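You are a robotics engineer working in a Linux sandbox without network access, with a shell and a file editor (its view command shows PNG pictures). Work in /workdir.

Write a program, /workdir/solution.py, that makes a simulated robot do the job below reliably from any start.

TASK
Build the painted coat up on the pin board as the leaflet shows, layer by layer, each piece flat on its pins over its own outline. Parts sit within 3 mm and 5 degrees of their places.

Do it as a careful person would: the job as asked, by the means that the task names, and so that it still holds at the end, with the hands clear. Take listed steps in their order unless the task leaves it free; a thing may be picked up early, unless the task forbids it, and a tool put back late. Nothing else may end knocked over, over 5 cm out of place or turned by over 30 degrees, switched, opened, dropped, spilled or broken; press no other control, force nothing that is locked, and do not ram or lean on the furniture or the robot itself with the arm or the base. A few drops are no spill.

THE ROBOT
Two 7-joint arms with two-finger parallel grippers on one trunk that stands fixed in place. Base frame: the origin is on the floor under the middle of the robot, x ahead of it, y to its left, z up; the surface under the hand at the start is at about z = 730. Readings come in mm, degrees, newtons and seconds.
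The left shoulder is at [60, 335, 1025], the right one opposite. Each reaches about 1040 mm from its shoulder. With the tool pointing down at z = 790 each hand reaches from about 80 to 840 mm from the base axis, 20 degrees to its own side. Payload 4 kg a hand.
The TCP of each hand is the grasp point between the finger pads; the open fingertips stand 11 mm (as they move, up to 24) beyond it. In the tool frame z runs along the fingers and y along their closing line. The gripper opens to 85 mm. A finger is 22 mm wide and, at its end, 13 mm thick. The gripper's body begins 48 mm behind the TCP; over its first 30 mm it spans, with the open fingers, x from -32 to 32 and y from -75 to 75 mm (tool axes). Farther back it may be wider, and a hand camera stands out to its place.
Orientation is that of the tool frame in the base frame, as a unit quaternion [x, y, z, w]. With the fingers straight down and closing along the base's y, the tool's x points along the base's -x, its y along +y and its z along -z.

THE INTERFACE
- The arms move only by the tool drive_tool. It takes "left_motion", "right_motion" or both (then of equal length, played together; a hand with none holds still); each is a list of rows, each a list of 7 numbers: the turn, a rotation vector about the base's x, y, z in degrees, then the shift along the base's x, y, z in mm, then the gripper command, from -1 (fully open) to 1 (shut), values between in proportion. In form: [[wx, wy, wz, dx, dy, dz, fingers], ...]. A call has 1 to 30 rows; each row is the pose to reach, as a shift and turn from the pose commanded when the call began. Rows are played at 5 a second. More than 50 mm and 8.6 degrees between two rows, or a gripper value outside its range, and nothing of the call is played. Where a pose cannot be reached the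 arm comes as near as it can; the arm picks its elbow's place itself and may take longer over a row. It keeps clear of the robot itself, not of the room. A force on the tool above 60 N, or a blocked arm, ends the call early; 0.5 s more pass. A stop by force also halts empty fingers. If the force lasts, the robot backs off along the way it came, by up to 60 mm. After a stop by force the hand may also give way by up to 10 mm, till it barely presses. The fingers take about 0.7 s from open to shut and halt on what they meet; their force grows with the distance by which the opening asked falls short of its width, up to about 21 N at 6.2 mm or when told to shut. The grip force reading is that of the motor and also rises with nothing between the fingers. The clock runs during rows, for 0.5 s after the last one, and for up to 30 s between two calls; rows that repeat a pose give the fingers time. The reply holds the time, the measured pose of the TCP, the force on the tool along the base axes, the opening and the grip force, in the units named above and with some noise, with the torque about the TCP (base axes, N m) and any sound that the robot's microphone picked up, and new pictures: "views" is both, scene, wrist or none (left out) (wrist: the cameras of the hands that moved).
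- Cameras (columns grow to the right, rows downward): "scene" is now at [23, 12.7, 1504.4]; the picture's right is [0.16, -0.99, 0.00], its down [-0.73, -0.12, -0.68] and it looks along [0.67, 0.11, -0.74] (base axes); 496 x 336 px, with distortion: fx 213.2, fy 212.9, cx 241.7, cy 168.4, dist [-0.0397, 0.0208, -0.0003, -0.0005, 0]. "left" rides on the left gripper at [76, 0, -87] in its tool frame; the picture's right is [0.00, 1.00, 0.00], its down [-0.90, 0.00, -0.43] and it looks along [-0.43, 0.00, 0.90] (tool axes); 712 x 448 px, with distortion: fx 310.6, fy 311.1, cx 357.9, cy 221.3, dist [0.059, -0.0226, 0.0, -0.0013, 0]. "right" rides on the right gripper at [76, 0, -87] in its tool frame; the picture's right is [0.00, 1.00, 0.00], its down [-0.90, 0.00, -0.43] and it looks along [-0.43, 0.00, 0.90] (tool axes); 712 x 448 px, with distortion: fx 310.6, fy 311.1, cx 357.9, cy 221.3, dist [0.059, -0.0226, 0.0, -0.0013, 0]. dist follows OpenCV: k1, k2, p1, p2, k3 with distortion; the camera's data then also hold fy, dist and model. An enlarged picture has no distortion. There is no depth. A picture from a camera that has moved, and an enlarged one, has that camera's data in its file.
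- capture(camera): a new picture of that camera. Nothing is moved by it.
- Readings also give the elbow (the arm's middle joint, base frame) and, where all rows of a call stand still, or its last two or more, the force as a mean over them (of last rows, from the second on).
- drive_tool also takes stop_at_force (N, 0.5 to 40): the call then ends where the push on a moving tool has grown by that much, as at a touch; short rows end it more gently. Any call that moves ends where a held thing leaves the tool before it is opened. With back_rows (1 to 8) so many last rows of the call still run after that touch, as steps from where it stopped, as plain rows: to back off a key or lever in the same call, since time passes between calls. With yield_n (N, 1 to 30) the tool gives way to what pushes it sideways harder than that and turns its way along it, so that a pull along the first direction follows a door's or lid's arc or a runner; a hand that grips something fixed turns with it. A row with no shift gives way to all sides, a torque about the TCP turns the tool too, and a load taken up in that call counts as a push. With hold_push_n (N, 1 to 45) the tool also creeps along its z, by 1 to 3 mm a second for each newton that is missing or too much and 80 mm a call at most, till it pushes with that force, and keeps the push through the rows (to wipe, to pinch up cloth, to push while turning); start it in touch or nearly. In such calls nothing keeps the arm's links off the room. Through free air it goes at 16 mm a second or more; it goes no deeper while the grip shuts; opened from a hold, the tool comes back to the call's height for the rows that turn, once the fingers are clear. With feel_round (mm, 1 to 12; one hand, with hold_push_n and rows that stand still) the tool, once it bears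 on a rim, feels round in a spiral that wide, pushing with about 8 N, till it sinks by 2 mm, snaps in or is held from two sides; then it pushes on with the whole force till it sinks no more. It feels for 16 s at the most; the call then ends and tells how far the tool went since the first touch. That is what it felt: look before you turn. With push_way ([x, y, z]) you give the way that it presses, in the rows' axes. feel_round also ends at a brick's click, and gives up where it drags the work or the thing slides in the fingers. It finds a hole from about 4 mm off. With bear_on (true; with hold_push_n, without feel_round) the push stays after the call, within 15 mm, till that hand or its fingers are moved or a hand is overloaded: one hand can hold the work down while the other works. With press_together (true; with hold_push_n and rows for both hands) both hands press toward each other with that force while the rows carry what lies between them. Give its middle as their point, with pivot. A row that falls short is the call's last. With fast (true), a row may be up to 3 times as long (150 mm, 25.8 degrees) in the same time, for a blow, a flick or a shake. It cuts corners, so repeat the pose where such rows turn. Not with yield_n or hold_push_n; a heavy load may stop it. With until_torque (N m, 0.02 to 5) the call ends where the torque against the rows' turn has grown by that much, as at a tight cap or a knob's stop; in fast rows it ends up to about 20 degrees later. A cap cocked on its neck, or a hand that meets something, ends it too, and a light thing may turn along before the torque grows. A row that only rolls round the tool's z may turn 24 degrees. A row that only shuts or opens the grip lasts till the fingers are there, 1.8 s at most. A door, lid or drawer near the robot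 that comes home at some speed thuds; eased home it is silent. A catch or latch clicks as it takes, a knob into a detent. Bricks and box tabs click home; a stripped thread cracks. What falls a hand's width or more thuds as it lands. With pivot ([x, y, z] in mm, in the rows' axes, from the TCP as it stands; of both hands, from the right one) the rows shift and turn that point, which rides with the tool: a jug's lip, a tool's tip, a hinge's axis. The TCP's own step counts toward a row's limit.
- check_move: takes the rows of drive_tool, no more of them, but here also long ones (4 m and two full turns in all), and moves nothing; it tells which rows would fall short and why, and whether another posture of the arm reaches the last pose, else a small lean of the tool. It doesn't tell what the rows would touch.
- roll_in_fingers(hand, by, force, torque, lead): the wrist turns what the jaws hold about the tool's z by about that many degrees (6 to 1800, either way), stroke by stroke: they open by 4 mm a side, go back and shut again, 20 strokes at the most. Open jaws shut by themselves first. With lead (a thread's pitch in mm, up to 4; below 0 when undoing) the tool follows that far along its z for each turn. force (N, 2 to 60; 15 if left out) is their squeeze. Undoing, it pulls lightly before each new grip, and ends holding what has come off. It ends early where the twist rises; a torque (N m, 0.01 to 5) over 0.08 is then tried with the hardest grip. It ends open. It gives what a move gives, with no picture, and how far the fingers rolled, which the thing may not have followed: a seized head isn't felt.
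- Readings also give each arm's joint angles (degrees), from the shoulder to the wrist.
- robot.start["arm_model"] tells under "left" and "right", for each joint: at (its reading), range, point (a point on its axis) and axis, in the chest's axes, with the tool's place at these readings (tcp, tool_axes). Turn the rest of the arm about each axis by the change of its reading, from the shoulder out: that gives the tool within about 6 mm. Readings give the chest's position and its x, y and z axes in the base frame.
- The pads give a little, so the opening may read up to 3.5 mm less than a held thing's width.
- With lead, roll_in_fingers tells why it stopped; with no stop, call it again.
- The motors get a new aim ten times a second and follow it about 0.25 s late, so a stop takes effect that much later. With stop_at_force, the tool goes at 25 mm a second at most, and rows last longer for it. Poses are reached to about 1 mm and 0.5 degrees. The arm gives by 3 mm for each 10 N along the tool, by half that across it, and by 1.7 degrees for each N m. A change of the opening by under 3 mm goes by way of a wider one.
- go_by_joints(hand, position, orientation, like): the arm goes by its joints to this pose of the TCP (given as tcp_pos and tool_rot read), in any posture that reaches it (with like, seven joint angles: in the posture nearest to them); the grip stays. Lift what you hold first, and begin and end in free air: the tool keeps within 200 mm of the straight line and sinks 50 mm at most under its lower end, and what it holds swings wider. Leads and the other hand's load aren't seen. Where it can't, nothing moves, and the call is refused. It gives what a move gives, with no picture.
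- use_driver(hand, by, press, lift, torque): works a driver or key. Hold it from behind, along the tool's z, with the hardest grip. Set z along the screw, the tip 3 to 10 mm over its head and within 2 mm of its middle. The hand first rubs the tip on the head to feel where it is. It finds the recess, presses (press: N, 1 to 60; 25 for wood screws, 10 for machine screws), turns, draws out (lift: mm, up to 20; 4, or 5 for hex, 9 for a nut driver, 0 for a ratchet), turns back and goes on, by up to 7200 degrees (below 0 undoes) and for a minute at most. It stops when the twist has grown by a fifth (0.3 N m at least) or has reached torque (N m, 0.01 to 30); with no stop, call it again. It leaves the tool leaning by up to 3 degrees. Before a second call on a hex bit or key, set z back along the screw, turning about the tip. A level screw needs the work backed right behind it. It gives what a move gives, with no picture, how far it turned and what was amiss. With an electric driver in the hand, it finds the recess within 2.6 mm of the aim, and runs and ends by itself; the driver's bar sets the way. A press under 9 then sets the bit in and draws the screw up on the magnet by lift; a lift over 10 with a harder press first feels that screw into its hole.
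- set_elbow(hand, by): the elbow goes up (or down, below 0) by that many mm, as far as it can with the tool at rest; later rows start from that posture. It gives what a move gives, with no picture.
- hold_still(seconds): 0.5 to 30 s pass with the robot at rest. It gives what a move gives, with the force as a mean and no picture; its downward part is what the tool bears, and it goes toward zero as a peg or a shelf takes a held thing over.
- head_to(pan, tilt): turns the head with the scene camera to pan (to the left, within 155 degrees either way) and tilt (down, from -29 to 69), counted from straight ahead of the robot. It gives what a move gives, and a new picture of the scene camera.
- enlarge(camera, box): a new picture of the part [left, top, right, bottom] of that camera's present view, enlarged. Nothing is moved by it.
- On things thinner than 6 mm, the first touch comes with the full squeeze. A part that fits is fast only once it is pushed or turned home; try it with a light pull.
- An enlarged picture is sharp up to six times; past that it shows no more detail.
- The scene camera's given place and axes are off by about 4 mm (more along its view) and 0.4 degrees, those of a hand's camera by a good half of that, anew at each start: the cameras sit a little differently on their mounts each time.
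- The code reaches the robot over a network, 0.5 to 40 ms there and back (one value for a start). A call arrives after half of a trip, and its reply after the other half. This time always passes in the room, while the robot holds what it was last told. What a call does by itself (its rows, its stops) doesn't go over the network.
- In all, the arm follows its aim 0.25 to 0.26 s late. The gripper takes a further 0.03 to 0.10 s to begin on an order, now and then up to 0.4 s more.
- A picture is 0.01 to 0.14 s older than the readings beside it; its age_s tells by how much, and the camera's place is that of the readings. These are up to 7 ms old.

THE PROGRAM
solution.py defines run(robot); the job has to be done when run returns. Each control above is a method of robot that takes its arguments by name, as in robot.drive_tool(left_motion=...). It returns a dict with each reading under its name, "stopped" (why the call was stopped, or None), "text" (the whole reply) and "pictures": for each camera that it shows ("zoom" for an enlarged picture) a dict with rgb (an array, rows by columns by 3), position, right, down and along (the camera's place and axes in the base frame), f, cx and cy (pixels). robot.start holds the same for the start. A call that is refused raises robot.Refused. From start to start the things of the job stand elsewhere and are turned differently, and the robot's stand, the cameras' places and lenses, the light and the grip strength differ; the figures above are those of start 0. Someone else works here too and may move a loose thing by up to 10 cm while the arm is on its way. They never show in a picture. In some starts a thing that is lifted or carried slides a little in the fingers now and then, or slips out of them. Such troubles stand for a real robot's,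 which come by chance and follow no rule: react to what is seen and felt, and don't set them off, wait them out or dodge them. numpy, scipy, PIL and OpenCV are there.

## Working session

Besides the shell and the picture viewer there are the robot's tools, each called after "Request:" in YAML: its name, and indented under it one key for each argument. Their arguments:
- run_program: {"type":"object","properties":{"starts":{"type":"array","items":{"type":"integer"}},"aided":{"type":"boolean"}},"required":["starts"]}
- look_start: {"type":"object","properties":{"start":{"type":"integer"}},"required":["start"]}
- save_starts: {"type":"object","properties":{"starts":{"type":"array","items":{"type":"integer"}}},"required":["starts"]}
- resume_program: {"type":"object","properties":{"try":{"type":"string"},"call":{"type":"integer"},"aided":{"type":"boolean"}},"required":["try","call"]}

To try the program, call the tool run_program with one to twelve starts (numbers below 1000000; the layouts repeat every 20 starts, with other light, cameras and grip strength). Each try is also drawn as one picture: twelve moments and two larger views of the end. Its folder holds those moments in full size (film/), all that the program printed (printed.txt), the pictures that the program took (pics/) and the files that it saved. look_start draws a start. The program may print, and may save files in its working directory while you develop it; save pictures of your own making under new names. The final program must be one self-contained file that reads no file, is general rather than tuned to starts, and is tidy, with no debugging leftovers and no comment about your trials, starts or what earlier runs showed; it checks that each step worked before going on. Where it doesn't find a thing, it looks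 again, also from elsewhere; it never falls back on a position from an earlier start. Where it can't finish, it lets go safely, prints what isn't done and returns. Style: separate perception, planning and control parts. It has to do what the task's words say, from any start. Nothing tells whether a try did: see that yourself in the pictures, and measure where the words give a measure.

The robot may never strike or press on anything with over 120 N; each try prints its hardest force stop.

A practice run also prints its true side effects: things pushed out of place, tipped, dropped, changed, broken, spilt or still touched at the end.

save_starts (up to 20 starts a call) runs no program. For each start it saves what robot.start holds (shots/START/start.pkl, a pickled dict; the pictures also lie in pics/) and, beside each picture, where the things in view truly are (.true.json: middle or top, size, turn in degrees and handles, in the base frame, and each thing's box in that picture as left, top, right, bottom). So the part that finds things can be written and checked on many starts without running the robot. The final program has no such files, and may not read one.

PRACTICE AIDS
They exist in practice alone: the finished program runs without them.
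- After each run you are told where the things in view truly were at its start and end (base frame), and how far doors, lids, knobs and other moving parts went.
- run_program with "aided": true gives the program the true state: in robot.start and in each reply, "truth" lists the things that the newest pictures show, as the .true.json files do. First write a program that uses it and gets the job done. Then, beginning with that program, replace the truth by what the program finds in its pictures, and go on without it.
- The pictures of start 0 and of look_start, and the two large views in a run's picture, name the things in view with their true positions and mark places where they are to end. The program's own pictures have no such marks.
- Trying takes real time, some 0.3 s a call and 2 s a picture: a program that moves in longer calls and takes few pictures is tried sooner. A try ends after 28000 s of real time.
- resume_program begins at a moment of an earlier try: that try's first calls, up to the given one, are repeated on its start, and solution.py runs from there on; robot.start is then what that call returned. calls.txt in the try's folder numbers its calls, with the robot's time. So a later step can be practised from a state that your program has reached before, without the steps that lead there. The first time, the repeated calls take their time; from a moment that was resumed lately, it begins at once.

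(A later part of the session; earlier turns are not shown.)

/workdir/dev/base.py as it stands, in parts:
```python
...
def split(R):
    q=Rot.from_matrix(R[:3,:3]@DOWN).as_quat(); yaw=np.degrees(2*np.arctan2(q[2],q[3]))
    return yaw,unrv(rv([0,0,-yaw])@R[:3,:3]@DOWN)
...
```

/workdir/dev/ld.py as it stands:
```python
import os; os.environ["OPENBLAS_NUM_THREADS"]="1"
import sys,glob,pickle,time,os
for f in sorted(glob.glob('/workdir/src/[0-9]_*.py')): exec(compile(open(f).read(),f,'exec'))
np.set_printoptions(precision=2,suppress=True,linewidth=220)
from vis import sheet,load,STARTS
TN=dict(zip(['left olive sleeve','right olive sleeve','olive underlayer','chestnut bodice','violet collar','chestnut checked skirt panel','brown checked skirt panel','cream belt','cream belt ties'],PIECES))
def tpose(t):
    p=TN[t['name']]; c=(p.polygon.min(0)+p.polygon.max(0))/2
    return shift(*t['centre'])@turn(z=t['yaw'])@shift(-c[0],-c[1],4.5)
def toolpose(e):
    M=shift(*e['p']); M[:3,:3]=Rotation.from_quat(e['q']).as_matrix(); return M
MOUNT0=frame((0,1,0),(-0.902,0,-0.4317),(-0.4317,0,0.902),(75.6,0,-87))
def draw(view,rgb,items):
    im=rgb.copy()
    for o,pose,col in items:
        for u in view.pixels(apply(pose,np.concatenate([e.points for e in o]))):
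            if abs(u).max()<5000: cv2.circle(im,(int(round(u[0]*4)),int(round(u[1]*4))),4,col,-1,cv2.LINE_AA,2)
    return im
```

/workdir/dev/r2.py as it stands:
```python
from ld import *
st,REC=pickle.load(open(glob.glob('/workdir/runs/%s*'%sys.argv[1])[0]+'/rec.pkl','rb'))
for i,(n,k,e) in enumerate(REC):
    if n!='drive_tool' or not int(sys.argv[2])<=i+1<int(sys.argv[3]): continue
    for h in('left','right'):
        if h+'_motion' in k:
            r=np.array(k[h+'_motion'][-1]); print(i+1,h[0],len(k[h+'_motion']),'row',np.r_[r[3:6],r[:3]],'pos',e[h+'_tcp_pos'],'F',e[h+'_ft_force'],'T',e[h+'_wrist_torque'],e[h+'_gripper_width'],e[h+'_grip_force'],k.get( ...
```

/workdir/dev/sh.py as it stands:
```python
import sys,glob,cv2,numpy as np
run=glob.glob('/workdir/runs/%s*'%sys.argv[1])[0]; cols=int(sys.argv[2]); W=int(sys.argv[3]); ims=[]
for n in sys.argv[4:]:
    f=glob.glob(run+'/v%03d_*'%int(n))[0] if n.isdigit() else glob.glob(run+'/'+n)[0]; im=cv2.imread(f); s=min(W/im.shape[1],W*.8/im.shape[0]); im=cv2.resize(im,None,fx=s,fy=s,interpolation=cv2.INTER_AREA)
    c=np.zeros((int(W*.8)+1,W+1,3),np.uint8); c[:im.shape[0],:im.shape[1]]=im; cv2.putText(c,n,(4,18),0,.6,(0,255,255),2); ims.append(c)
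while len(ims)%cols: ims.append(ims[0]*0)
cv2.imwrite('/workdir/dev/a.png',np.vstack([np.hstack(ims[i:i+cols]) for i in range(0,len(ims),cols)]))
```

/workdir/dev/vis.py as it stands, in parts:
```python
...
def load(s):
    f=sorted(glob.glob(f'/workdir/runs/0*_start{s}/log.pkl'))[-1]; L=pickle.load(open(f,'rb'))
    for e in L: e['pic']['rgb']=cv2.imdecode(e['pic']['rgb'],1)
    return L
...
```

View /workdir/dev/a.png

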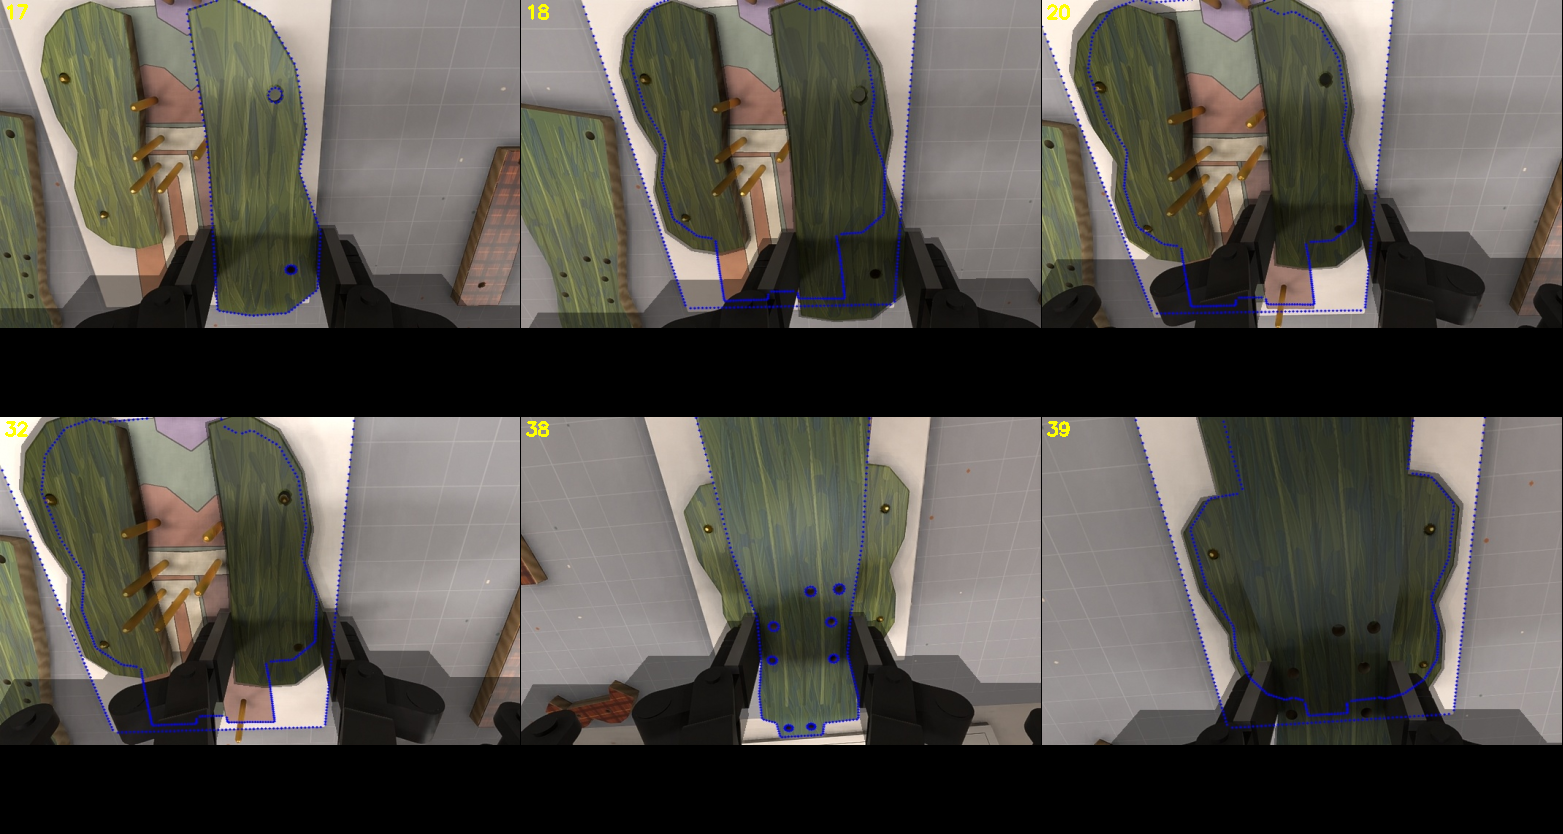

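```bash
cd /workdir; python dev/r2.py 014_start20 166 178 | cut -c1-200; head -3 runs/015_start20/calls.txt; sed -n 170,176p runs/014_start20/calls.txt | cut -c1-150; grep -n -i "resum" runs/015_start20/* 2>/dev/null | head -3; wc -l runs/015_start20/calls.txt
```

```text
168 l 1 row [ 0.8   0.81  0.27  0.32 -0.03 -0.22] pos [621.0, 22.2, 830.8] F [0.0, 0.6, -0.4] T [0.0, 0.01, 0.0] 28.1 18.7 None False
169 l 8 row [  0.21   0.45 -23.07  -0.16  -0.07  -0.08] pos [620.7, 23.3, 806.3] F [-0.1, -0.1, -0.6] T [0.0, -0.01, 0.0] 28.1 18.4 5.0 False
172 l 1 row [ 0.34 -0.14 -0.2  -0.11  0.14  0.04] pos [621.6, 23.3, 807.7] F [0.6, 1.0, 0.4] T [0.0, -0.06, 0.02] 28.1 18.3 None False
173 l 8 row [-0.11 -0.12 -7.89  0.15  0.04 -0.02] pos [621.6, 23.1, 803.7] F [-0.5, 0.0, 0.6] T [0.04, 0.0, 0.02] 28.1 18.3 6.0 True
175 l 4 row [-0.17  0.5   3.47  0.22  0.29 -0.09] pos [620.8, 22.8, 806.6] F [0.8, 0.2, -0.7] T [0.02, 0.0, 0.01] 28.1 18.2 None False
1 6.6 s drive_tool
2 10.0 s drive_tool
3 16.5 s drive_tool
170 279.0 s enlarge
171 279.1 s enlarge
172 280.1 s drive_tool
173 282.5 s drive_tool
174 282.5 s enlarge
175 284.0 s drive_tool
176 284.0 s enlarge
329 runs/015_start20/calls.txt
```

```bash
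cd /workdir; cat > solution.py <<'EOF'
import numpy as np
np.set_printoptions(precision=2,suppress=True,linewidth=220)
def run(robot):
    g=1-2*18.25/85
    p0=np.array(robot.start['left_tcp_pos'])+[-1.1,-.6,-.8]
    def go(P,**kw):
        e=robot.drive_tool(left_motion=[[0,0,0,*map(float,p),g] for p in P],**kw); return e,np.array(e['left_tcp_pos'])-p0
    first=True
    for mode in ('yield','feel'):
        for off in [(0,0),(1,0),(-1,0),(0,1),(0,-1),(1.8,0),(-1.8,0),(0,1.8),(0,-1.8),(2.5,2)]:
            e,p=go([(0,0,0)]); t=np.r_[off,0]
            for k in range(5):
                e,p=go([(t-p)*(1 if k<1 else .5)])
                if np.hypot(*(p-t)[:2])<.4 and abs(p[2])<1: break
            t0=e['t']
            a=np.arange(1,25); P=np.c_[0*a,0*a,-a*.45]
            if mode=='yield': e,p2=go(P,yield_n=1.0,stop_at_force=14.)
            else: e,p2=go([(0,0,0)]*3,hold_push_n=8.,feel_round=4.)
            print(mode,off,'from',p,'to',p2,e['left_ft_force'],e['left_tool_rot'],round(e['t']-t0,1),(e['stopped'] or '')[:200])
            if mode=='feel' and first: print(e['text'][:700]); first=False
            go([(0,0,-p2[2]*k/6) for k in range(1,7)])
EOF
```

```text
(no output)
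```

Request:
resume_program:
  try: "014_start20"
  call: 172

```text
start 20: the program ran to its end; ended at 531 s after 123 calls; force stops 0; side effects: coat collar is still touched; picture: runs/016_start20/film.png
truly, at the start (base frame, mm): left olive sleeve middle [457.0, 379.0, 742.0], turned -45.0 degrees; right olive sleeve middle [520.0, 257.0, 742.0], turned -90.0 degrees; olive underlayer middle [520.0, 171.0, 742.0], turned -90.0 degrees; chestnut checked skirt panel middle [525.0, -90.0, 742.0], turned -91.0 degrees; brown checked skirt panel middle [624.0, -335.0, 741.0], turned 160.0 degrees; chestnut bodice middle [435.0, -359.0, 734.0], turned 162.0 degrees; violet collar middle [383.0, 17.0, 742.0], turned 77.0 degrees; cream belt ties middle [647.0, -103.0, 742.0], turned -40.0 degrees; cream belt middle [693.0, -181.0, 742.0], turned -86.0 degrees; pin board middle [530.0, 30.0, 763.0], turned -90.0 degrees; coat work mat middle [540.0, 30.0, 734.0], turned -90.0 degrees
truly, at the end (base frame, mm): left olive sleeve middle [551.0, 83.0, 754.0], turned -87.0 degrees; right olive sleeve middle [556.0, -3.0, 754.0], turned -87.0 degrees; olive underlayer middle [535.0, 41.0, 763.0], turned -86.0 degrees; chestnut checked skirt panel middle [525.0, -90.0, 742.0], turned -91.0 degrees; brown checked skirt panel middle [624.0, -335.0, 741.0], turned 160.0 degrees; chestnut bodice middle [572.0, 43.0, 772.0], turned -86.0 degrees; violet collar middle [617.0, 32.0, 793.0], turned -87.0 degrees; cream belt ties middle [647.0, -103.0, 742.0], turned -40.0 degrees; cream belt middle [694.0, -181.0, 742.0], turned -86.0 degrees; coat work mat middle [540.0, 30.0, 734.0], turned -90.0 degrees; pin board middle [532.0, 39.0, 763.0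], turned -87.0 degrees; coat leaflet middle [834.0, 1.0, 863.0], turned -92.0 degrees
[ -1.9  -0.2 -12.9] [1.3, -0.6, 1.0] [1.0, 0.022, 0.006, 0.003] 5.7 stopped in row 3 (left hand): it sank and bears again, or is held from two sides; the commanded pose is now the measured one
t: 386.5
left_tcp_pos: [618.7, 23.1, 794.1]
left_tool_rot: [1.0, 0.022, 0.006, 0.003]
left_ft_force: [1.3, -0.6, 1.0]
left_mean force: [-0.67, 0.49, 5.98]
left_wrist_torque: [-0.01, 0.02, -0.05]
left_gripper_width: 27.9
left_grip_force: 18.5
left_joint angles: [39.0, 58.7, 23.9, 60.9, -22.6, 63.7, -18.4]
left_elbow: [342.1, 108.7, 1241.7]
right_tcp_pos: [381.4, -558.8, 980.4]
right_tool_rot: [0.954, -0.301, 0.002, 0.001]
right_ft_force: [0.6, -0.2, 0.8]
right_mean force: [0.0, 0.0, 0.02]
right_wrist_torque: [-0.02, -0.03, -0.02]
right_gripper_width: 53.6
right_grip_force: 0.2
right_joint angles: [-63.7, 19.5, -37.3, 100.2, 12.9, 64.5, -12.6]
right_elbow: [113.2, -456.3, 1422.6]
left joints a
feel (1, 0) from [1.2 0.4 0.4] to [ -1.3  -0.4 -15.3] [1.6, -0.2, -0.3] [1.0, 0.022, 0.009, -0.003] 9.2 stopped in row 3 (left hand): it sank and bears again, or is held from two sides; the commanded pose is now the measured one
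feel (-1, 0) from [-1.2 -0.3 -0.3] to [ -0.9  10.  -15.2] [-3.4, -0.7, 7.5] [0.999, 0.032, 0.011, -0.001] 13.1 
feel (0, 1) from [ 0.   0.9 -0.2] to [-5.2 -6.3 -6.1] [-1.8, -4.7, 7.1] [0.999, 0.034, 0.014, 0.0] 6.9 
feel (0, -1) from [ 0.1 -0.2 -0.4] to [ 1.   7.5 -7.4] [-3.3, -1.1, 8.1] [0.999, 0.045, 0.007, -0.002] 17.3 
feel (1.8, 0) from [ 1.9  0.2 -0.7] to [ -0.9  10.  -11.1] [-1.1, 1.2, 1.5] [0.999, 0.049, 0.007, -0.004] 8.9 stopped in row 3 (left hand): it sank and bears again, or is held from two sides; the commanded pose is now the measured one
feel (-1.8, 0) from [-1.9  0.2 -0.5] to [ -4.    9.1 -14.2] [0.0, 0.2, 0.5] [0.999, 0.048, 0.01, -0.003] 8.9 stopped in row 3 (left hand): it sank and bears again, or is held from two sides; the commanded pose is now the measured one
feel (0, 1.8) from [-0.3  2.   0.3] to [ -1.6   9.9 -13.2] [-0.8, 0.7, 0.3] [0.999, 0.038, 0.011, -0.001] 8.6 stopped in row 3 (left hand): it sank and bears again, or is held from two sides; the commanded pose is now the measured one
feel (0, -1.8) from [ 0.2 -1.4 -0.1] to [ -0.5   9.4 -12.1] [-0.1, -1.2, 0.3] [0.999, 0.037, 0.01, -0.002] 14.0 
feel (2.5, 2) from [ 2.6  2.1 -0.4] to [  0.3   8.8 -12.3] [-0.4, 1.1, 0.9] [0.999, 0.036, 0.012, -0.001] 9.3 stopped in row 3 (left hand): it sank and bears again, or is held from two sides; the commanded pose is now the measured one
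```

```bash
cd /workdir; cut -c1-230 runs/016_start20/printed.txt | head -12
```

```text
yield (0, 0) from [-0.1  0.   0. ] to [-1.4 -0.2 -4.7] [-0.9, 0.6, 1.6] [1.0, 0.023, 0.004, 0.001] 5.4 
yield (1, 0) from [ 0.9 -0.3  0.8] to [ 0.8 -0.1 -3.4] [0.1, -0.1, 1.4] [1.0, 0.023, 0.004, 0.001] 5.4 
yield (-1, 0) from [-0.9  0.2  0.7] to [-1.6  0.  -8.6] [0.3, -0.4, -0.3] [1.0, 0.023, 0.004, 0.001] 5.3 
yield (0, 1) from [-0.1  0.9 -0.8] to [ 0.   0.5 -3.3] [-0.8, -0.5, 2.1] [1.0, 0.023, 0.005, 0.001] 5.3 
yield (0, -1) from [-1.2 -1.5 -0.9] to [-2.5 -1.2 -8.7] [0.6, -0.3, 0.1] [1.0, 0.023, 0.004, 0.001] 5.3 
yield (1.8, 0) from [ 2.5 -0.8  0.4] to [ 0.8  0.1 -3.5] [-0.6, -0.2, 2.2] [1.0, 0.023, 0.004, 0.001] 5.3 
yield (-1.8, 0) from [-1.6  0.3  0.2] to [ -2.   -0.1 -11. ] [0.2, 0.3, 0.6] [1.0, 0.023, 0.004, 0.001] 5.3 
yield (0, 1.8) from [-0.3  1.9  0.4] to [ 0.4  1.2 -3.5] [0.2, 0.5, 2.4] [1.0, 0.023, 0.005, 0.001] 5.3 
yield (0, -1.8) from [-0.3 -2.1  0. ] to [-1.1 -1.6 -4.3] [-1.4, 1.1, 2.8] [1.0, 0.023, 0.005, 0.001] 5.3 
yield (2.5, 2) from [2.8 2.2 0. ] to [ 2.7  3.  -3.5] [0.1, 0.4, 2.5] [1.0, 0.023, 0.005, 0.001] 5.3 
feel (0, 0) from [ 0.2 -0.2  0.4] to [ -1.9  -0.2 -12.9] [1.3, -0.6, 1.0] [1.0, 0.022, 0.006, 0.003] 5.7 stopped in row 3 (left hand): it sank and bears again, or is held from two sides; the commanded pose is now the measured one
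t: 386.5
```

```bash
cd /workdir; sed -n 1,3p runs/014_start20/printed.txt | cut -c1-200;  grep board runs/014_start20/printed.txt | cut -c1-150 | head -22; sed -n 86,104p runs/014_start20/printed.txt | cut -c1-200; python dev/sh.py 014_start20 3 520 41 42 43 44 45 46
```

```text
[8] survey {'left sleeve': 0.95, 'underlayer': 0.95, 'brown skirt panel': 0.94, 'right sleeve': 0.94, 'chestnut skirt panel': 0.92, 'bodice': 0.91, 'collar': 0.88, 'belt ties': 0.72, 'belt': 0.66}
[17] calibrated left 0.89 [-0.32 -0.52  2.04 -0.13  0.04  0.24] [529.76  29.99 748.81   0.01  -0.07  -0.08]
[26] calibrated right 0.89 [ 1.67  0.45 -3.19  0.   -0.15  0.15] [530.09  30.45 749.95  -0.    -0.01  -0.11]
[42]    board #5  q 0.80 seen 0.35 [529.88  30.39 750.27] tilt 0.2 [-0.21 -0.06  0.33  0.18 -0.12 -0.02]
[46]    board #7  q 0.77 seen 0.39 [529.65  30.45 750.5 ] tilt 0.2 [-0.22  0.06  0.22 -0.15 -0.06 -0.05]
[71]    board #14  q 0.91 seen 0.20 [530.3   31.05 749.88] tilt 0.1 [ 0.65  0.6  -0.61 -0.15  0.25  0.09]
[75]    board #16  q 0.86 seen 0.25 [530.01  30.94 749.63] tilt 0.1 [-0.29 -0.11 -0.25  0.07  0.   -0.02]
[100]    board #23  q 0.95 seen 0.29 [529.98  30.57 749.61] tilt 0.0 [-0.03 -0.37 -0.02  0.05 -0.05  0.05]
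[104]    board #25  q 0.98 seen 0.25 [529.78  30.9  749.58] tilt 0.0 [-0.19  0.32 -0.03 -0.01  0.01 -0.01]
[111]    board #28  q 0.95 seen 0.28 [529.87  30.93 749.64] tilt 0.0 [ 0.09  0.03  0.05  0.01 -0.01  0.02]
[134]    board #35  q 0.97 seen 0.34 [530.22  30.93 749.64] tilt 0.0 [ 0.35  0.   -0.   -0.03 -0.01 -0.  ]
[138]    board #37  q 0.91 seen 0.29 [530.41  30.67 749.77] tilt 0.0 [ 0.18 -0.26  0.13  0.04 -0.03  0.04]
[167]    board #44  q 0.90 seen 0.28 [530.42  31.37 749.64] tilt 0.2 [ 0.01  0.7  -0.13 -0.04  0.17 -0.01]
[171]    board #46  q 0.85 seen 0.22 [530.24  31.24 749.74] tilt 0.0 [-0.18 -0.13  0.09  0.02 -0.12 -0.01]
[177]    board #49  q 0.86 seen 0.23 [530.3   31.11 749.46] tilt 0.1 [ 0.06 -0.12 -0.27 -0.    0.03  0.  ]
[182]    board #52  q 0.85 seen 0.23 [530.47  31.05 749.77] tilt 0.0 [ 0.17 -0.06  0.31 -0.01 -0.06  0.03]
[188]    board #55  q 0.86 seen 0.22 [530.33  31.17 749.63] tilt 0.1 [-0.14  0.12 -0.14 -0.    0.06 -0.03]
[196]    board #58  q 0.85 seen 0.23 [530.13  31.03 749.53] tilt 0.1 [-0.2  -0.15 -0.11 -0.02  0.01  0.  ]
[201]    board #61  q 0.86 seen 0.22 [530.39  30.92 749.54] tilt 0.0 [ 0.27 -0.11  0.01  0.01 -0.03  0.02]
[147] ===== collar 0
[150] look_over {'collar': 0.86}
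[151]    measure #40 collar q 0.99 seen 1.00 [380.99  17.76 746.51] tilt 1.3
[151] grasp left 28.25 5.0 3.18 [450.82 -44.69 763.26  34.65   0.17   1.28] [641.62 -29.11 793.54 212.08  -0.     0.02]
[153]    measure #41 collar q 1.00 seen 1.00 [381.67  17.43 746.77] tilt 0.1
[159]    settle [-0.05 -0.43 -0.03 -0.04 -0.42 -0.24] 4
[160]    at grasp [-0.05 -0.13 -0.53 -0.11  0.16  0.33] 38.2
[161]    gripped 28.25 28.1
[163]    in_hand #42 collar q 0.95 seen 0.70 [383.36  18.66 813.1 ] tilt 0.9 [ 1.19  0.22 -1.17 -0.41 -0.7  -0.12] 28.1
[166]    in_hand #43 collar q 0.91 seen 0.71 [618.38  22.21 813.21] tilt 0.4 [-0.15  0.33 -0.17 -0.44  0.1   0.27] 28.1
[167]    board #44  q 0.90 seen 0.28 [530.42  31.37 749.64] tilt 0.2 [ 0.01  0.7  -0.13 -0.04  0.17 -0.01]
[170]    in_hand #45 collar q 0.92 seen 0.70 [618.88  23.85 789.58] tilt 0.3 [-0.2  -0.15  0.77 -0.03 -0.34 -0.14] 28.1
[171]    board #46  q 0.85 seen 0.22 [530.24  31.24 749.74] tilt 0.0 [-0.18 -0.13  0.09  0.02 -0.12 -0.01]
[172]    settle [-0.22 -0.24 -0.79  0.3   0.09 -0.04] 1
[172]    ready 11.0 0.28
[173] stopped stopped in row 8 (left hand): the force on the tool changed by as much as was asked; the c [-0.5, 0.0, 0.6] [621.93  23.56 804.84]
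[174]    in_hand #47 collar q 0.92 seen 0.70 [619.81  22.95 786.71] tilt 0.4 [ 0.02 -0.52 -0.27  0.08 -0.21  0.05] 28.1
[174]    ENTRY collar 0 11.0 False [10.   10.05]
[176]    in_hand #48 collar q 0.92 seen 0.70 [619.17  23.36 789.65] tilt 0.3 [ 0.27  0.54  0.03 -0.   -0.07 -0.01] 28.1
```

View /workdir/dev/a.png

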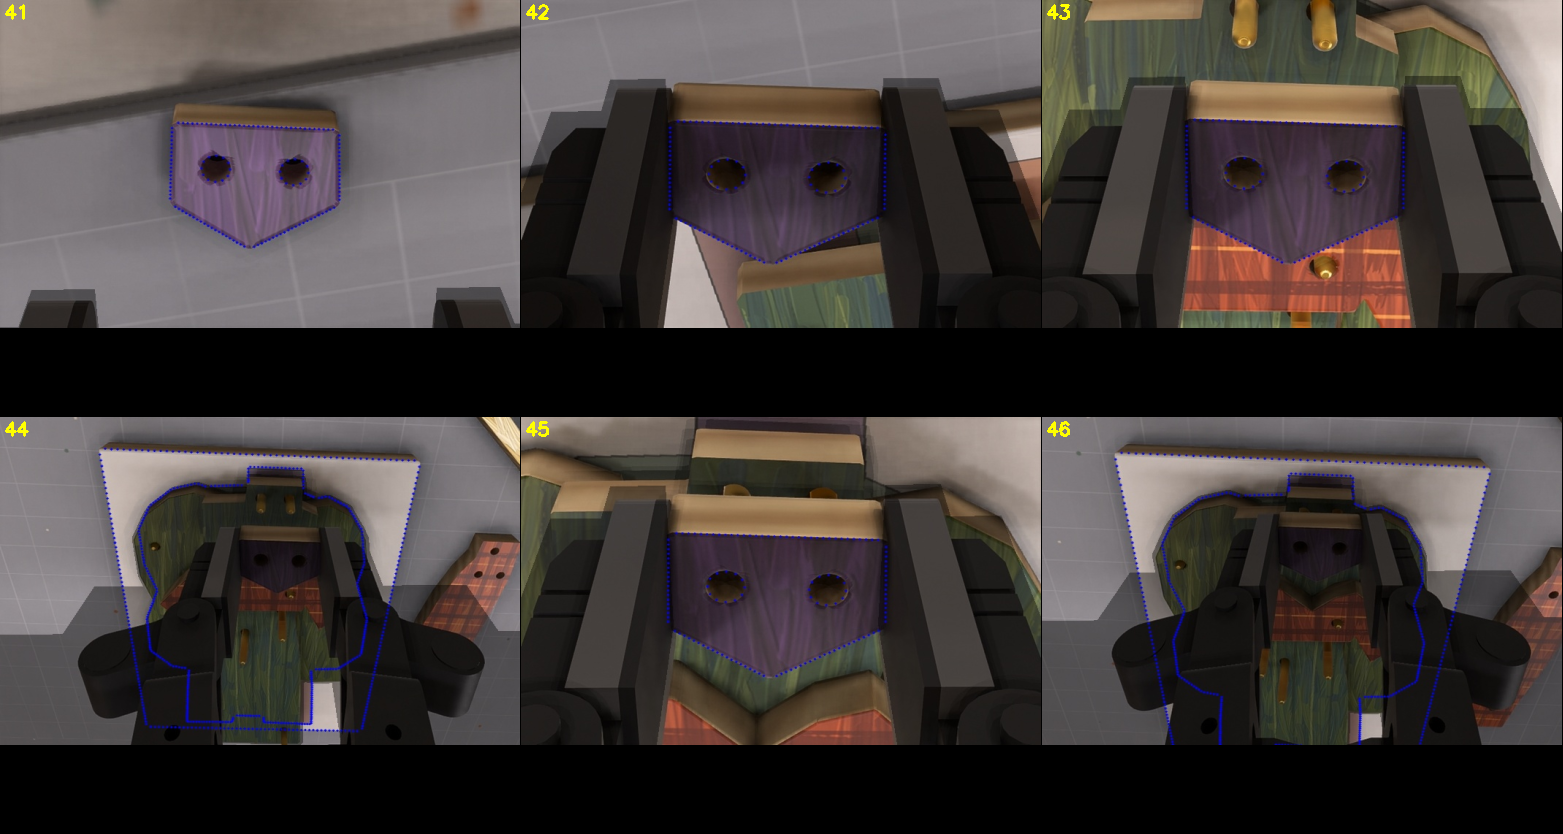

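```bash
cd /workdir; cat > solution.py <<'EOF'
import numpy as np
np.set_printoptions(precision=2,suppress=True,linewidth=220)
def run(robot):
    g=1-2*18.25/85; out=open('log.txt','w')
    p0=np.array(robot.start['left_tcp_pos'])+[-2.9,-.9,-1.3]
    def go(P,**kw):
        e=robot.drive_tool(left_motion=[[0,0,0,*map(float,p),g] for p in P],**kw); return e,np.array(e['left_tcp_pos'])-p0
    for F,r in ((3,0),(3,1.2),(5,0),(5,1.2),(3,2.0)):
        for off in [(0,0),(1,0),(-1,0),(0,1),(0,-1),(1.8,0),(-1.8,0),(0,1.8),(0,-1.8)]:
            e,p=go([(0,0,0)]); t=np.r_[off,0]
            for k in range(5):
                e,p=go([(t-p)*(1 if k<1 else .5)])
                if np.hypot(*(p-t)[:2])<.4 and abs(p[2])<1: break
            t0=e['t']
            a=np.arange(1,31); R=r*np.clip(np.minimum(a/16,(30-a)/4),0,1); P=np.c_[R*np.cos(a*np.pi/4),R*np.sin(a*np.pi/4),0*a]
            e,p2=go(P,hold_push_n=float(F),push_way=[0,0,-1])
            print(F,r,off,'from',p,'to',p2,e['left_ft_force'],round(e['t']-t0,1),(e['stopped'] or '')[:100],file=out)
            go([(0,0,-p2[2]*k/6) for k in range(1,7)])
EOF
```

```text
(no output)
```

Request:
resume_program:
  try: "014_start20"
  call: 172

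```text
start 20: the program ran to its end; ended at 800 s after 294 calls; force stops 0; side effects: coat collar is still touched; picture: runs/017_start20/film.png
truly, at the start (base frame, mm): left olive sleeve middle [457.0, 379.0, 742.0], turned -45.0 degrees; right olive sleeve middle [520.0, 257.0, 742.0], turned -90.0 degrees; olive underlayer middle [520.0, 171.0, 742.0], turned -90.0 degrees; chestnut checked skirt panel middle [525.0, -90.0, 742.0], turned -91.0 degrees; brown checked skirt panel middle [624.0, -335.0, 741.0], turned 160.0 degrees; chestnut bodice middle [435.0, -359.0, 734.0], turned 162.0 degrees; violet collar middle [383.0, 17.0, 742.0], turned 77.0 degrees; cream belt ties middle [647.0, -103.0, 742.0], turned -40.0 degrees; cream belt middle [693.0, -181.0, 742.0], turned -86.0 degrees; pin board middle [530.0, 30.0, 763.0], turned -90.0 degrees; coat work mat middle [540.0, 30.0, 734.0], turned -90.0 degrees
truly, at the end (base frame, mm): left olive sleeve middle [551.0, 72.0, 754.0], turned -90.0 degrees; right olive sleeve middle [551.0, -14.0, 754.0], turned -90.0 degrees; olive underlayer middle [533.0, 32.0, 763.0], turned -90.0 degrees; chestnut checked skirt panel middle [525.0, -90.0, 742.0], turned -91.0 degrees; brown checked skirt panel middle [624.0, -335.0, 741.0], turned 160.0 degrees; chestnut bodice middle [569.0, 31.0, 772.0], turned -90.0 degrees; violet collar middle [617.0, 21.0, 787.0], turned -89.0 degrees; cream belt ties middle [647.0, -103.0, 742.0], turned -40.0 degrees; cream belt middle [694.0, -181.0, 742.0], turned -86.0 degrees; coat work mat middle [540.0, 30.0, 734.0], turned -90.0 degrees; pin board middle [530.0, 30.0, 763.0], turned -90.0 degrees; coat leaflet middle [834.0, 1.0, 863.0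], turned -92.0 degrees
```

```bash
cd /workdir; cat runs/017*/log.txt
```

```text
3 0 (0, 0) from [ 0.5 -0.4  0.1] to [  0.1   0.2 -14. ] [-1.0, 0.5, 2.6] 6.5 
3 0 (1, 0) from [0.8 0.  0.9] to [  0.3  -0.3 -13.9] [-1.3, 0.7, 2.8] 6.5 
3 0 (-1, 0) from [-0.9  0.  -0.2] to [ -0.9   0.3 -14.1] [2.5, -0.9, 2.4] 6.6 
3 0 (0, 1) from [ 0.3  1.1 -0.3] to [-0.1  0.5 -8.7] [0.0, -2.8, 1.5] 6.5 
3 0 (0, -1) from [ 1.2 -1.5 -0.8] to [ 1.4 -1.8 -3.2] [-1.2, -0.6, 2.9] 6.6 
3 0 (1.8, 0) from [ 1.3  0.8 -0.4] to [ 1.6  0.5 -3. ] [0.5, 0.5, 3.0] 6.5 
3 0 (-1.8, 0) from [-1.6 -0.3 -0.3] to [-1.1 -0.7 -3. ] [-0.9, 0.1, 1.9] 6.5 
3 0 (0, 1.8) from [ 0.3  1.7 -0.6] to [  0.1   1.4 -14. ] [-0.4, 1.2, 3.3] 6.5 
3 0 (0, -1.8) from [-0.3 -2.  -0.6] to [ 0.2 -2.2 -3.3] [-0.7, -0.2, 3.3] 6.5 
3 1.2 (0, 0) from [-0.1 -0.3  0.3] to [ -0.3   0.6 -14.1] [0.3, 2.4, 2.4] 6.5 
3 1.2 (1, 0) from [ 0.7 -0.2  0. ] to [  0.4   0.  -14.1] [-0.8, -0.3, 4.3] 6.6 
3 1.2 (-1, 0) from [-1.3 -0.1  0.4] to [ -0.7   0.  -14. ] [1.7, -0.4, 3.7] 6.6 
3 1.2 (0, 1) from [0.2 1.1 0.6] to [ -0.7   1.5 -14.1] [-2.1, -0.5, 3.9] 6.6 
3 1.2 (0, -1) from [-0.  -0.4  0.5] to [ 0.7 -0.6 -3.1] [0.5, -0.4, 1.9] 6.5 
3 1.2 (1.8, 0) from [1.9 0.9 0.6] to [ 1.5  1.6 -3. ] [1.3, -0.6, 2.3] 6.5 
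3 1.2 (-1.8, 0) from [-1.5  0.4 -0.3] to [ -1.4   1.  -14.1] [-0.5, 0.5, 3.4] 6.5 
3 1.2 (0, 1.8) from [-0.1  1.7  0.9] to [ -0.3   0.8 -14. ] [-1.8, -1.1, 3.6] 6.5 
3 1.2 (0, -1.8) from [-1.  -2.1  0.5] to [-0.5 -1.5 -3.2] [-0.2, 0.4, 2.8] 6.5 
5 0 (0, 0) from [-0.3  0.  -0.4] to [ 0.3 -0.3 -3.4] [-0.1, 1.3, 4.8] 6.5 
5 0 (1, 0) from [1.4 0.4 0.6] to [ 1.5 -0.1 -3.4] [-0.1, 0.9, 4.5] 6.5 
5 0 (-1, 0) from [-1.3  0.2 -0.5] to [ -0.8   0.5 -14.1] [-0.3, 4.0, 5.1] 6.5 
5 0 (0, 1) from [-0.2  1.5 -0.5] to [ 0.3  1.5 -3.5] [-0.1, 1.7, 4.3] 6.6 
5 0 (0, -1) from [-0.2 -1.1  0.2] to [ -0.4  -1.3 -14.3] [-4.0, 0.2, 4.4] 6.6 
5 0 (1.8, 0) from [1.6 1.  0.2] to [ 2.1  0.5 -3.3] [0.2, 0.4, 3.8] 6.5 
5 0 (-1.8, 0) from [-2.  -0.1  0.5] to [ -0.8  -0.5 -14.4] [0.4, -0.7, 5.7] 6.5 
5 0 (0, 1.8) from [-0.1  1.2  0.3] to [ -0.8   0.7 -14.2] [-2.5, -1.0, 5.2] 6.6 
5 0 (0, -1.8) from [-0.  -1.8 -0.9] to [ 0.7 -2.1 -3.3] [-0.3, 0.6, 4.2] 6.5 
5 1.2 (0, 0) from [0.4 0.  0. ] to [ 0.3 -0.7 -3.5] [-0.8, 0.5, 5.3] 6.6 
5 1.2 (1, 0) from [ 0.6  0.  -0.1] to [ 1.6 -0.5 -3.4] [-0.4, 0.8, 5.6] 6.5 
5 1.2 (-1, 0) from [-1.9  0.   0.6] to [-0.7 -0.5 -3.6] [-1.0, 0.7, 6.0] 6.5 
5 1.2 (0, 1) from [-0.2  0.7  0.4] to [  0.2   1.  -14.6] [-1.2, 1.8, 4.9] 6.5 
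5 1.2 (0, -1) from [-0.  -1.3  0.6] to [ 0.3 -1.1 -3.5] [0.3, 1.4, 5.9] 6.5 
5 1.2 (1.8, 0) from [2.  0.  0.5] to [ 2.5 -0.3 -3.7] [-0.4, 0.4, 5.5] 6.5 
5 1.2 (-1.8, 0) from [-2.2  0.1 -0.5] to [ -0.8   0.5 -14.3] [2.2, 2.9, 4.6] 6.5 
5 1.2 (0, 1.8) from [-0.1  2.   0.3] to [ -1.1   0.7 -14.6] [-2.5, -1.2, 3.7] 6.5 
5 1.2 (0, -1.8) from [-0.3 -1.3  0.5] to [ 0.4 -1.9 -3.4] [-0.4, 0.4, 6.0] 6.6 
3 2.0 (0, 0) from [-0.1 -0.2 -0.2] to [ -0.5   0.2 -14.4] [0.3, -0.5, 2.2] 6.5 
3 2.0 (1, 0) from [1.  0.4 0.5] to [  0.5   0.7 -14.6] [-3.6, -0.1, 3.4] 6.5 
3 2.0 (-1, 0) from [-1.  -0.5 -0.2] to [ -0.7   0.6 -14.3] [1.9, 0.8, 2.4] 6.5 
3 2.0 (0, 1) from [-0.   1.1  0.5] to [ -0.3   0.6 -14.3] [-1.2, 0.4, 4.4] 6.6 
3 2.0 (0, -1) from [-0.7 -1.6  0. ] to [ -0.3  -0.5 -13.4] [0.1, 2.8, 0.2] 6.5 
3 2.0 (1.8, 0) from [2.1 0.2 0.8] to [ 1.7  0.9 -3.6] [0.0, 0.9, 3.9] 6.5 
3 2.0 (-1.8, 0) from [-2.  -0.1  0.9] to [ -1.2  -0.2 -14.5] [1.7, -0.8, 2.4] 6.5 
3 2.0 (0, 1.8) from [-0.   1.5  0.2] to [ -0.4   1.  -14.6] [-1.7, -0.1, 3.6] 6.5 
3 2.0 (0, -1.8) from [-0.6 -1.4  0.7] to [ -0.1  -1.5 -14.8] [-1.0, 1.4, 1.9] 6.5 
```

```bash
cd /workdir; python - <<'EOF'
import json,glob
zs=set()
for f in sorted(glob.glob('shots/*/pics/*scene*.true.json')):
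    t=json.load(open(f)); t=t if isinstance(t,list) else t.get('things',t)
    for x in t:
        if x['name']=='pin board': zs.add((f.split('/')[1],tuple(x['centre']),x['yaw']))
print(sorted(zs)[:45])
EOF
ls pics | head; ls runs/014_start21/pics | head -5; cat dev/p1.py | head -40
```

```text
[('0', (530.0, 30.0, 763.0), -90.0), ('1', (480.0, -20.0, 763.0), -90.0), ('10', (430.0, 30.0, 763.0), -90.0), ('11', (480.0, -120.0, 763.0), -90.0), ('12', (480.0, -20.0, 763.0), -90.0), ('13', (380.0, -70.0, 763.0), -90.0), ('14', (380.0, 30.0, 763.0), -90.0), ('15', (530.0, 30.0, 763.0), -90.0), ('16', (480.0, -20.0, 763.0), -90.0), ('17', (380.0, -20.0, 763.0), -90.0), ('18', (380.0, 30.0, 763.0), -90.0), ('19', (480.0, -20.0, 763.0), -90.0), ('2', (480.0, 80.0, 763.0), -90.0), ('3', (580.0, -20.0, 763.0), -90.0), ('4', (430.0, -120.0, 763.0), -90.0), ('5', (430.0, 30.0, 763.0), -90.0), ('6', (430.0, 80.0, 763.0), -90.0), ('7', (480.0, -20.0, 763.0), -90.0), ('8', (430.0, -120.0, 763.0), -90.0), ('9', (380.0, 80.0, 763.0), -90.0)]
000_left.json
000_left.png
000_right.json
000_right.png
000_scene.json
from ld import *
SV=pickle.load(open('survey.pkl','rb'))
for p in PIECES:
    t0=time.time(); ps=pinches(p); print(p.name,len(ps),round(time.time()-t0,1),[(round(heading(q.pose)),(q.pose[:2,3]+p.place[:2,3]).round().tolist(),round(q.width),round(q.cost,1)) for q in sorted(ps,key=lambda q:q.cost)[:4]])
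for s in STARTS:
    L=load(s); tr={t['name']:t for t in L[0]['truth']}; B=shift(*tr['pin board']['centre'][:2],750)@turn(z=-90)
    sc=Scene(); sc.board=B; sc.mat=B@shift(0,10,-12); d=difference(B,SV[s][0]); sc.leaflet=shift(*d[:3])@SV[s][2]@turn(x=63)
    sc.loose={p:tpose(tr[n]) for n,p in TN.items()}
    row=''; t0=time.time()
    for p in PIECES:
        g=plan_grasp(sc,p,['left','right'],sc.place(p))
        if g is None: row+=' | NONE t%d'%tr[[n for n in TN if TN[n]==p][0]]['tilt']
        else:
            T=sc.place(p)@g.tool; st=stance(g.side,T); row+=' | %s %.1f w%2.0f y%3.0f p%.0f'%(g.side[0],g.cost,g.width,(inv(B)@T)[1,3],abs(st[5]))
        del sc.loose[p]; sc.built.append(p)
    print(s,row,round(time.time()-t0,1))
```

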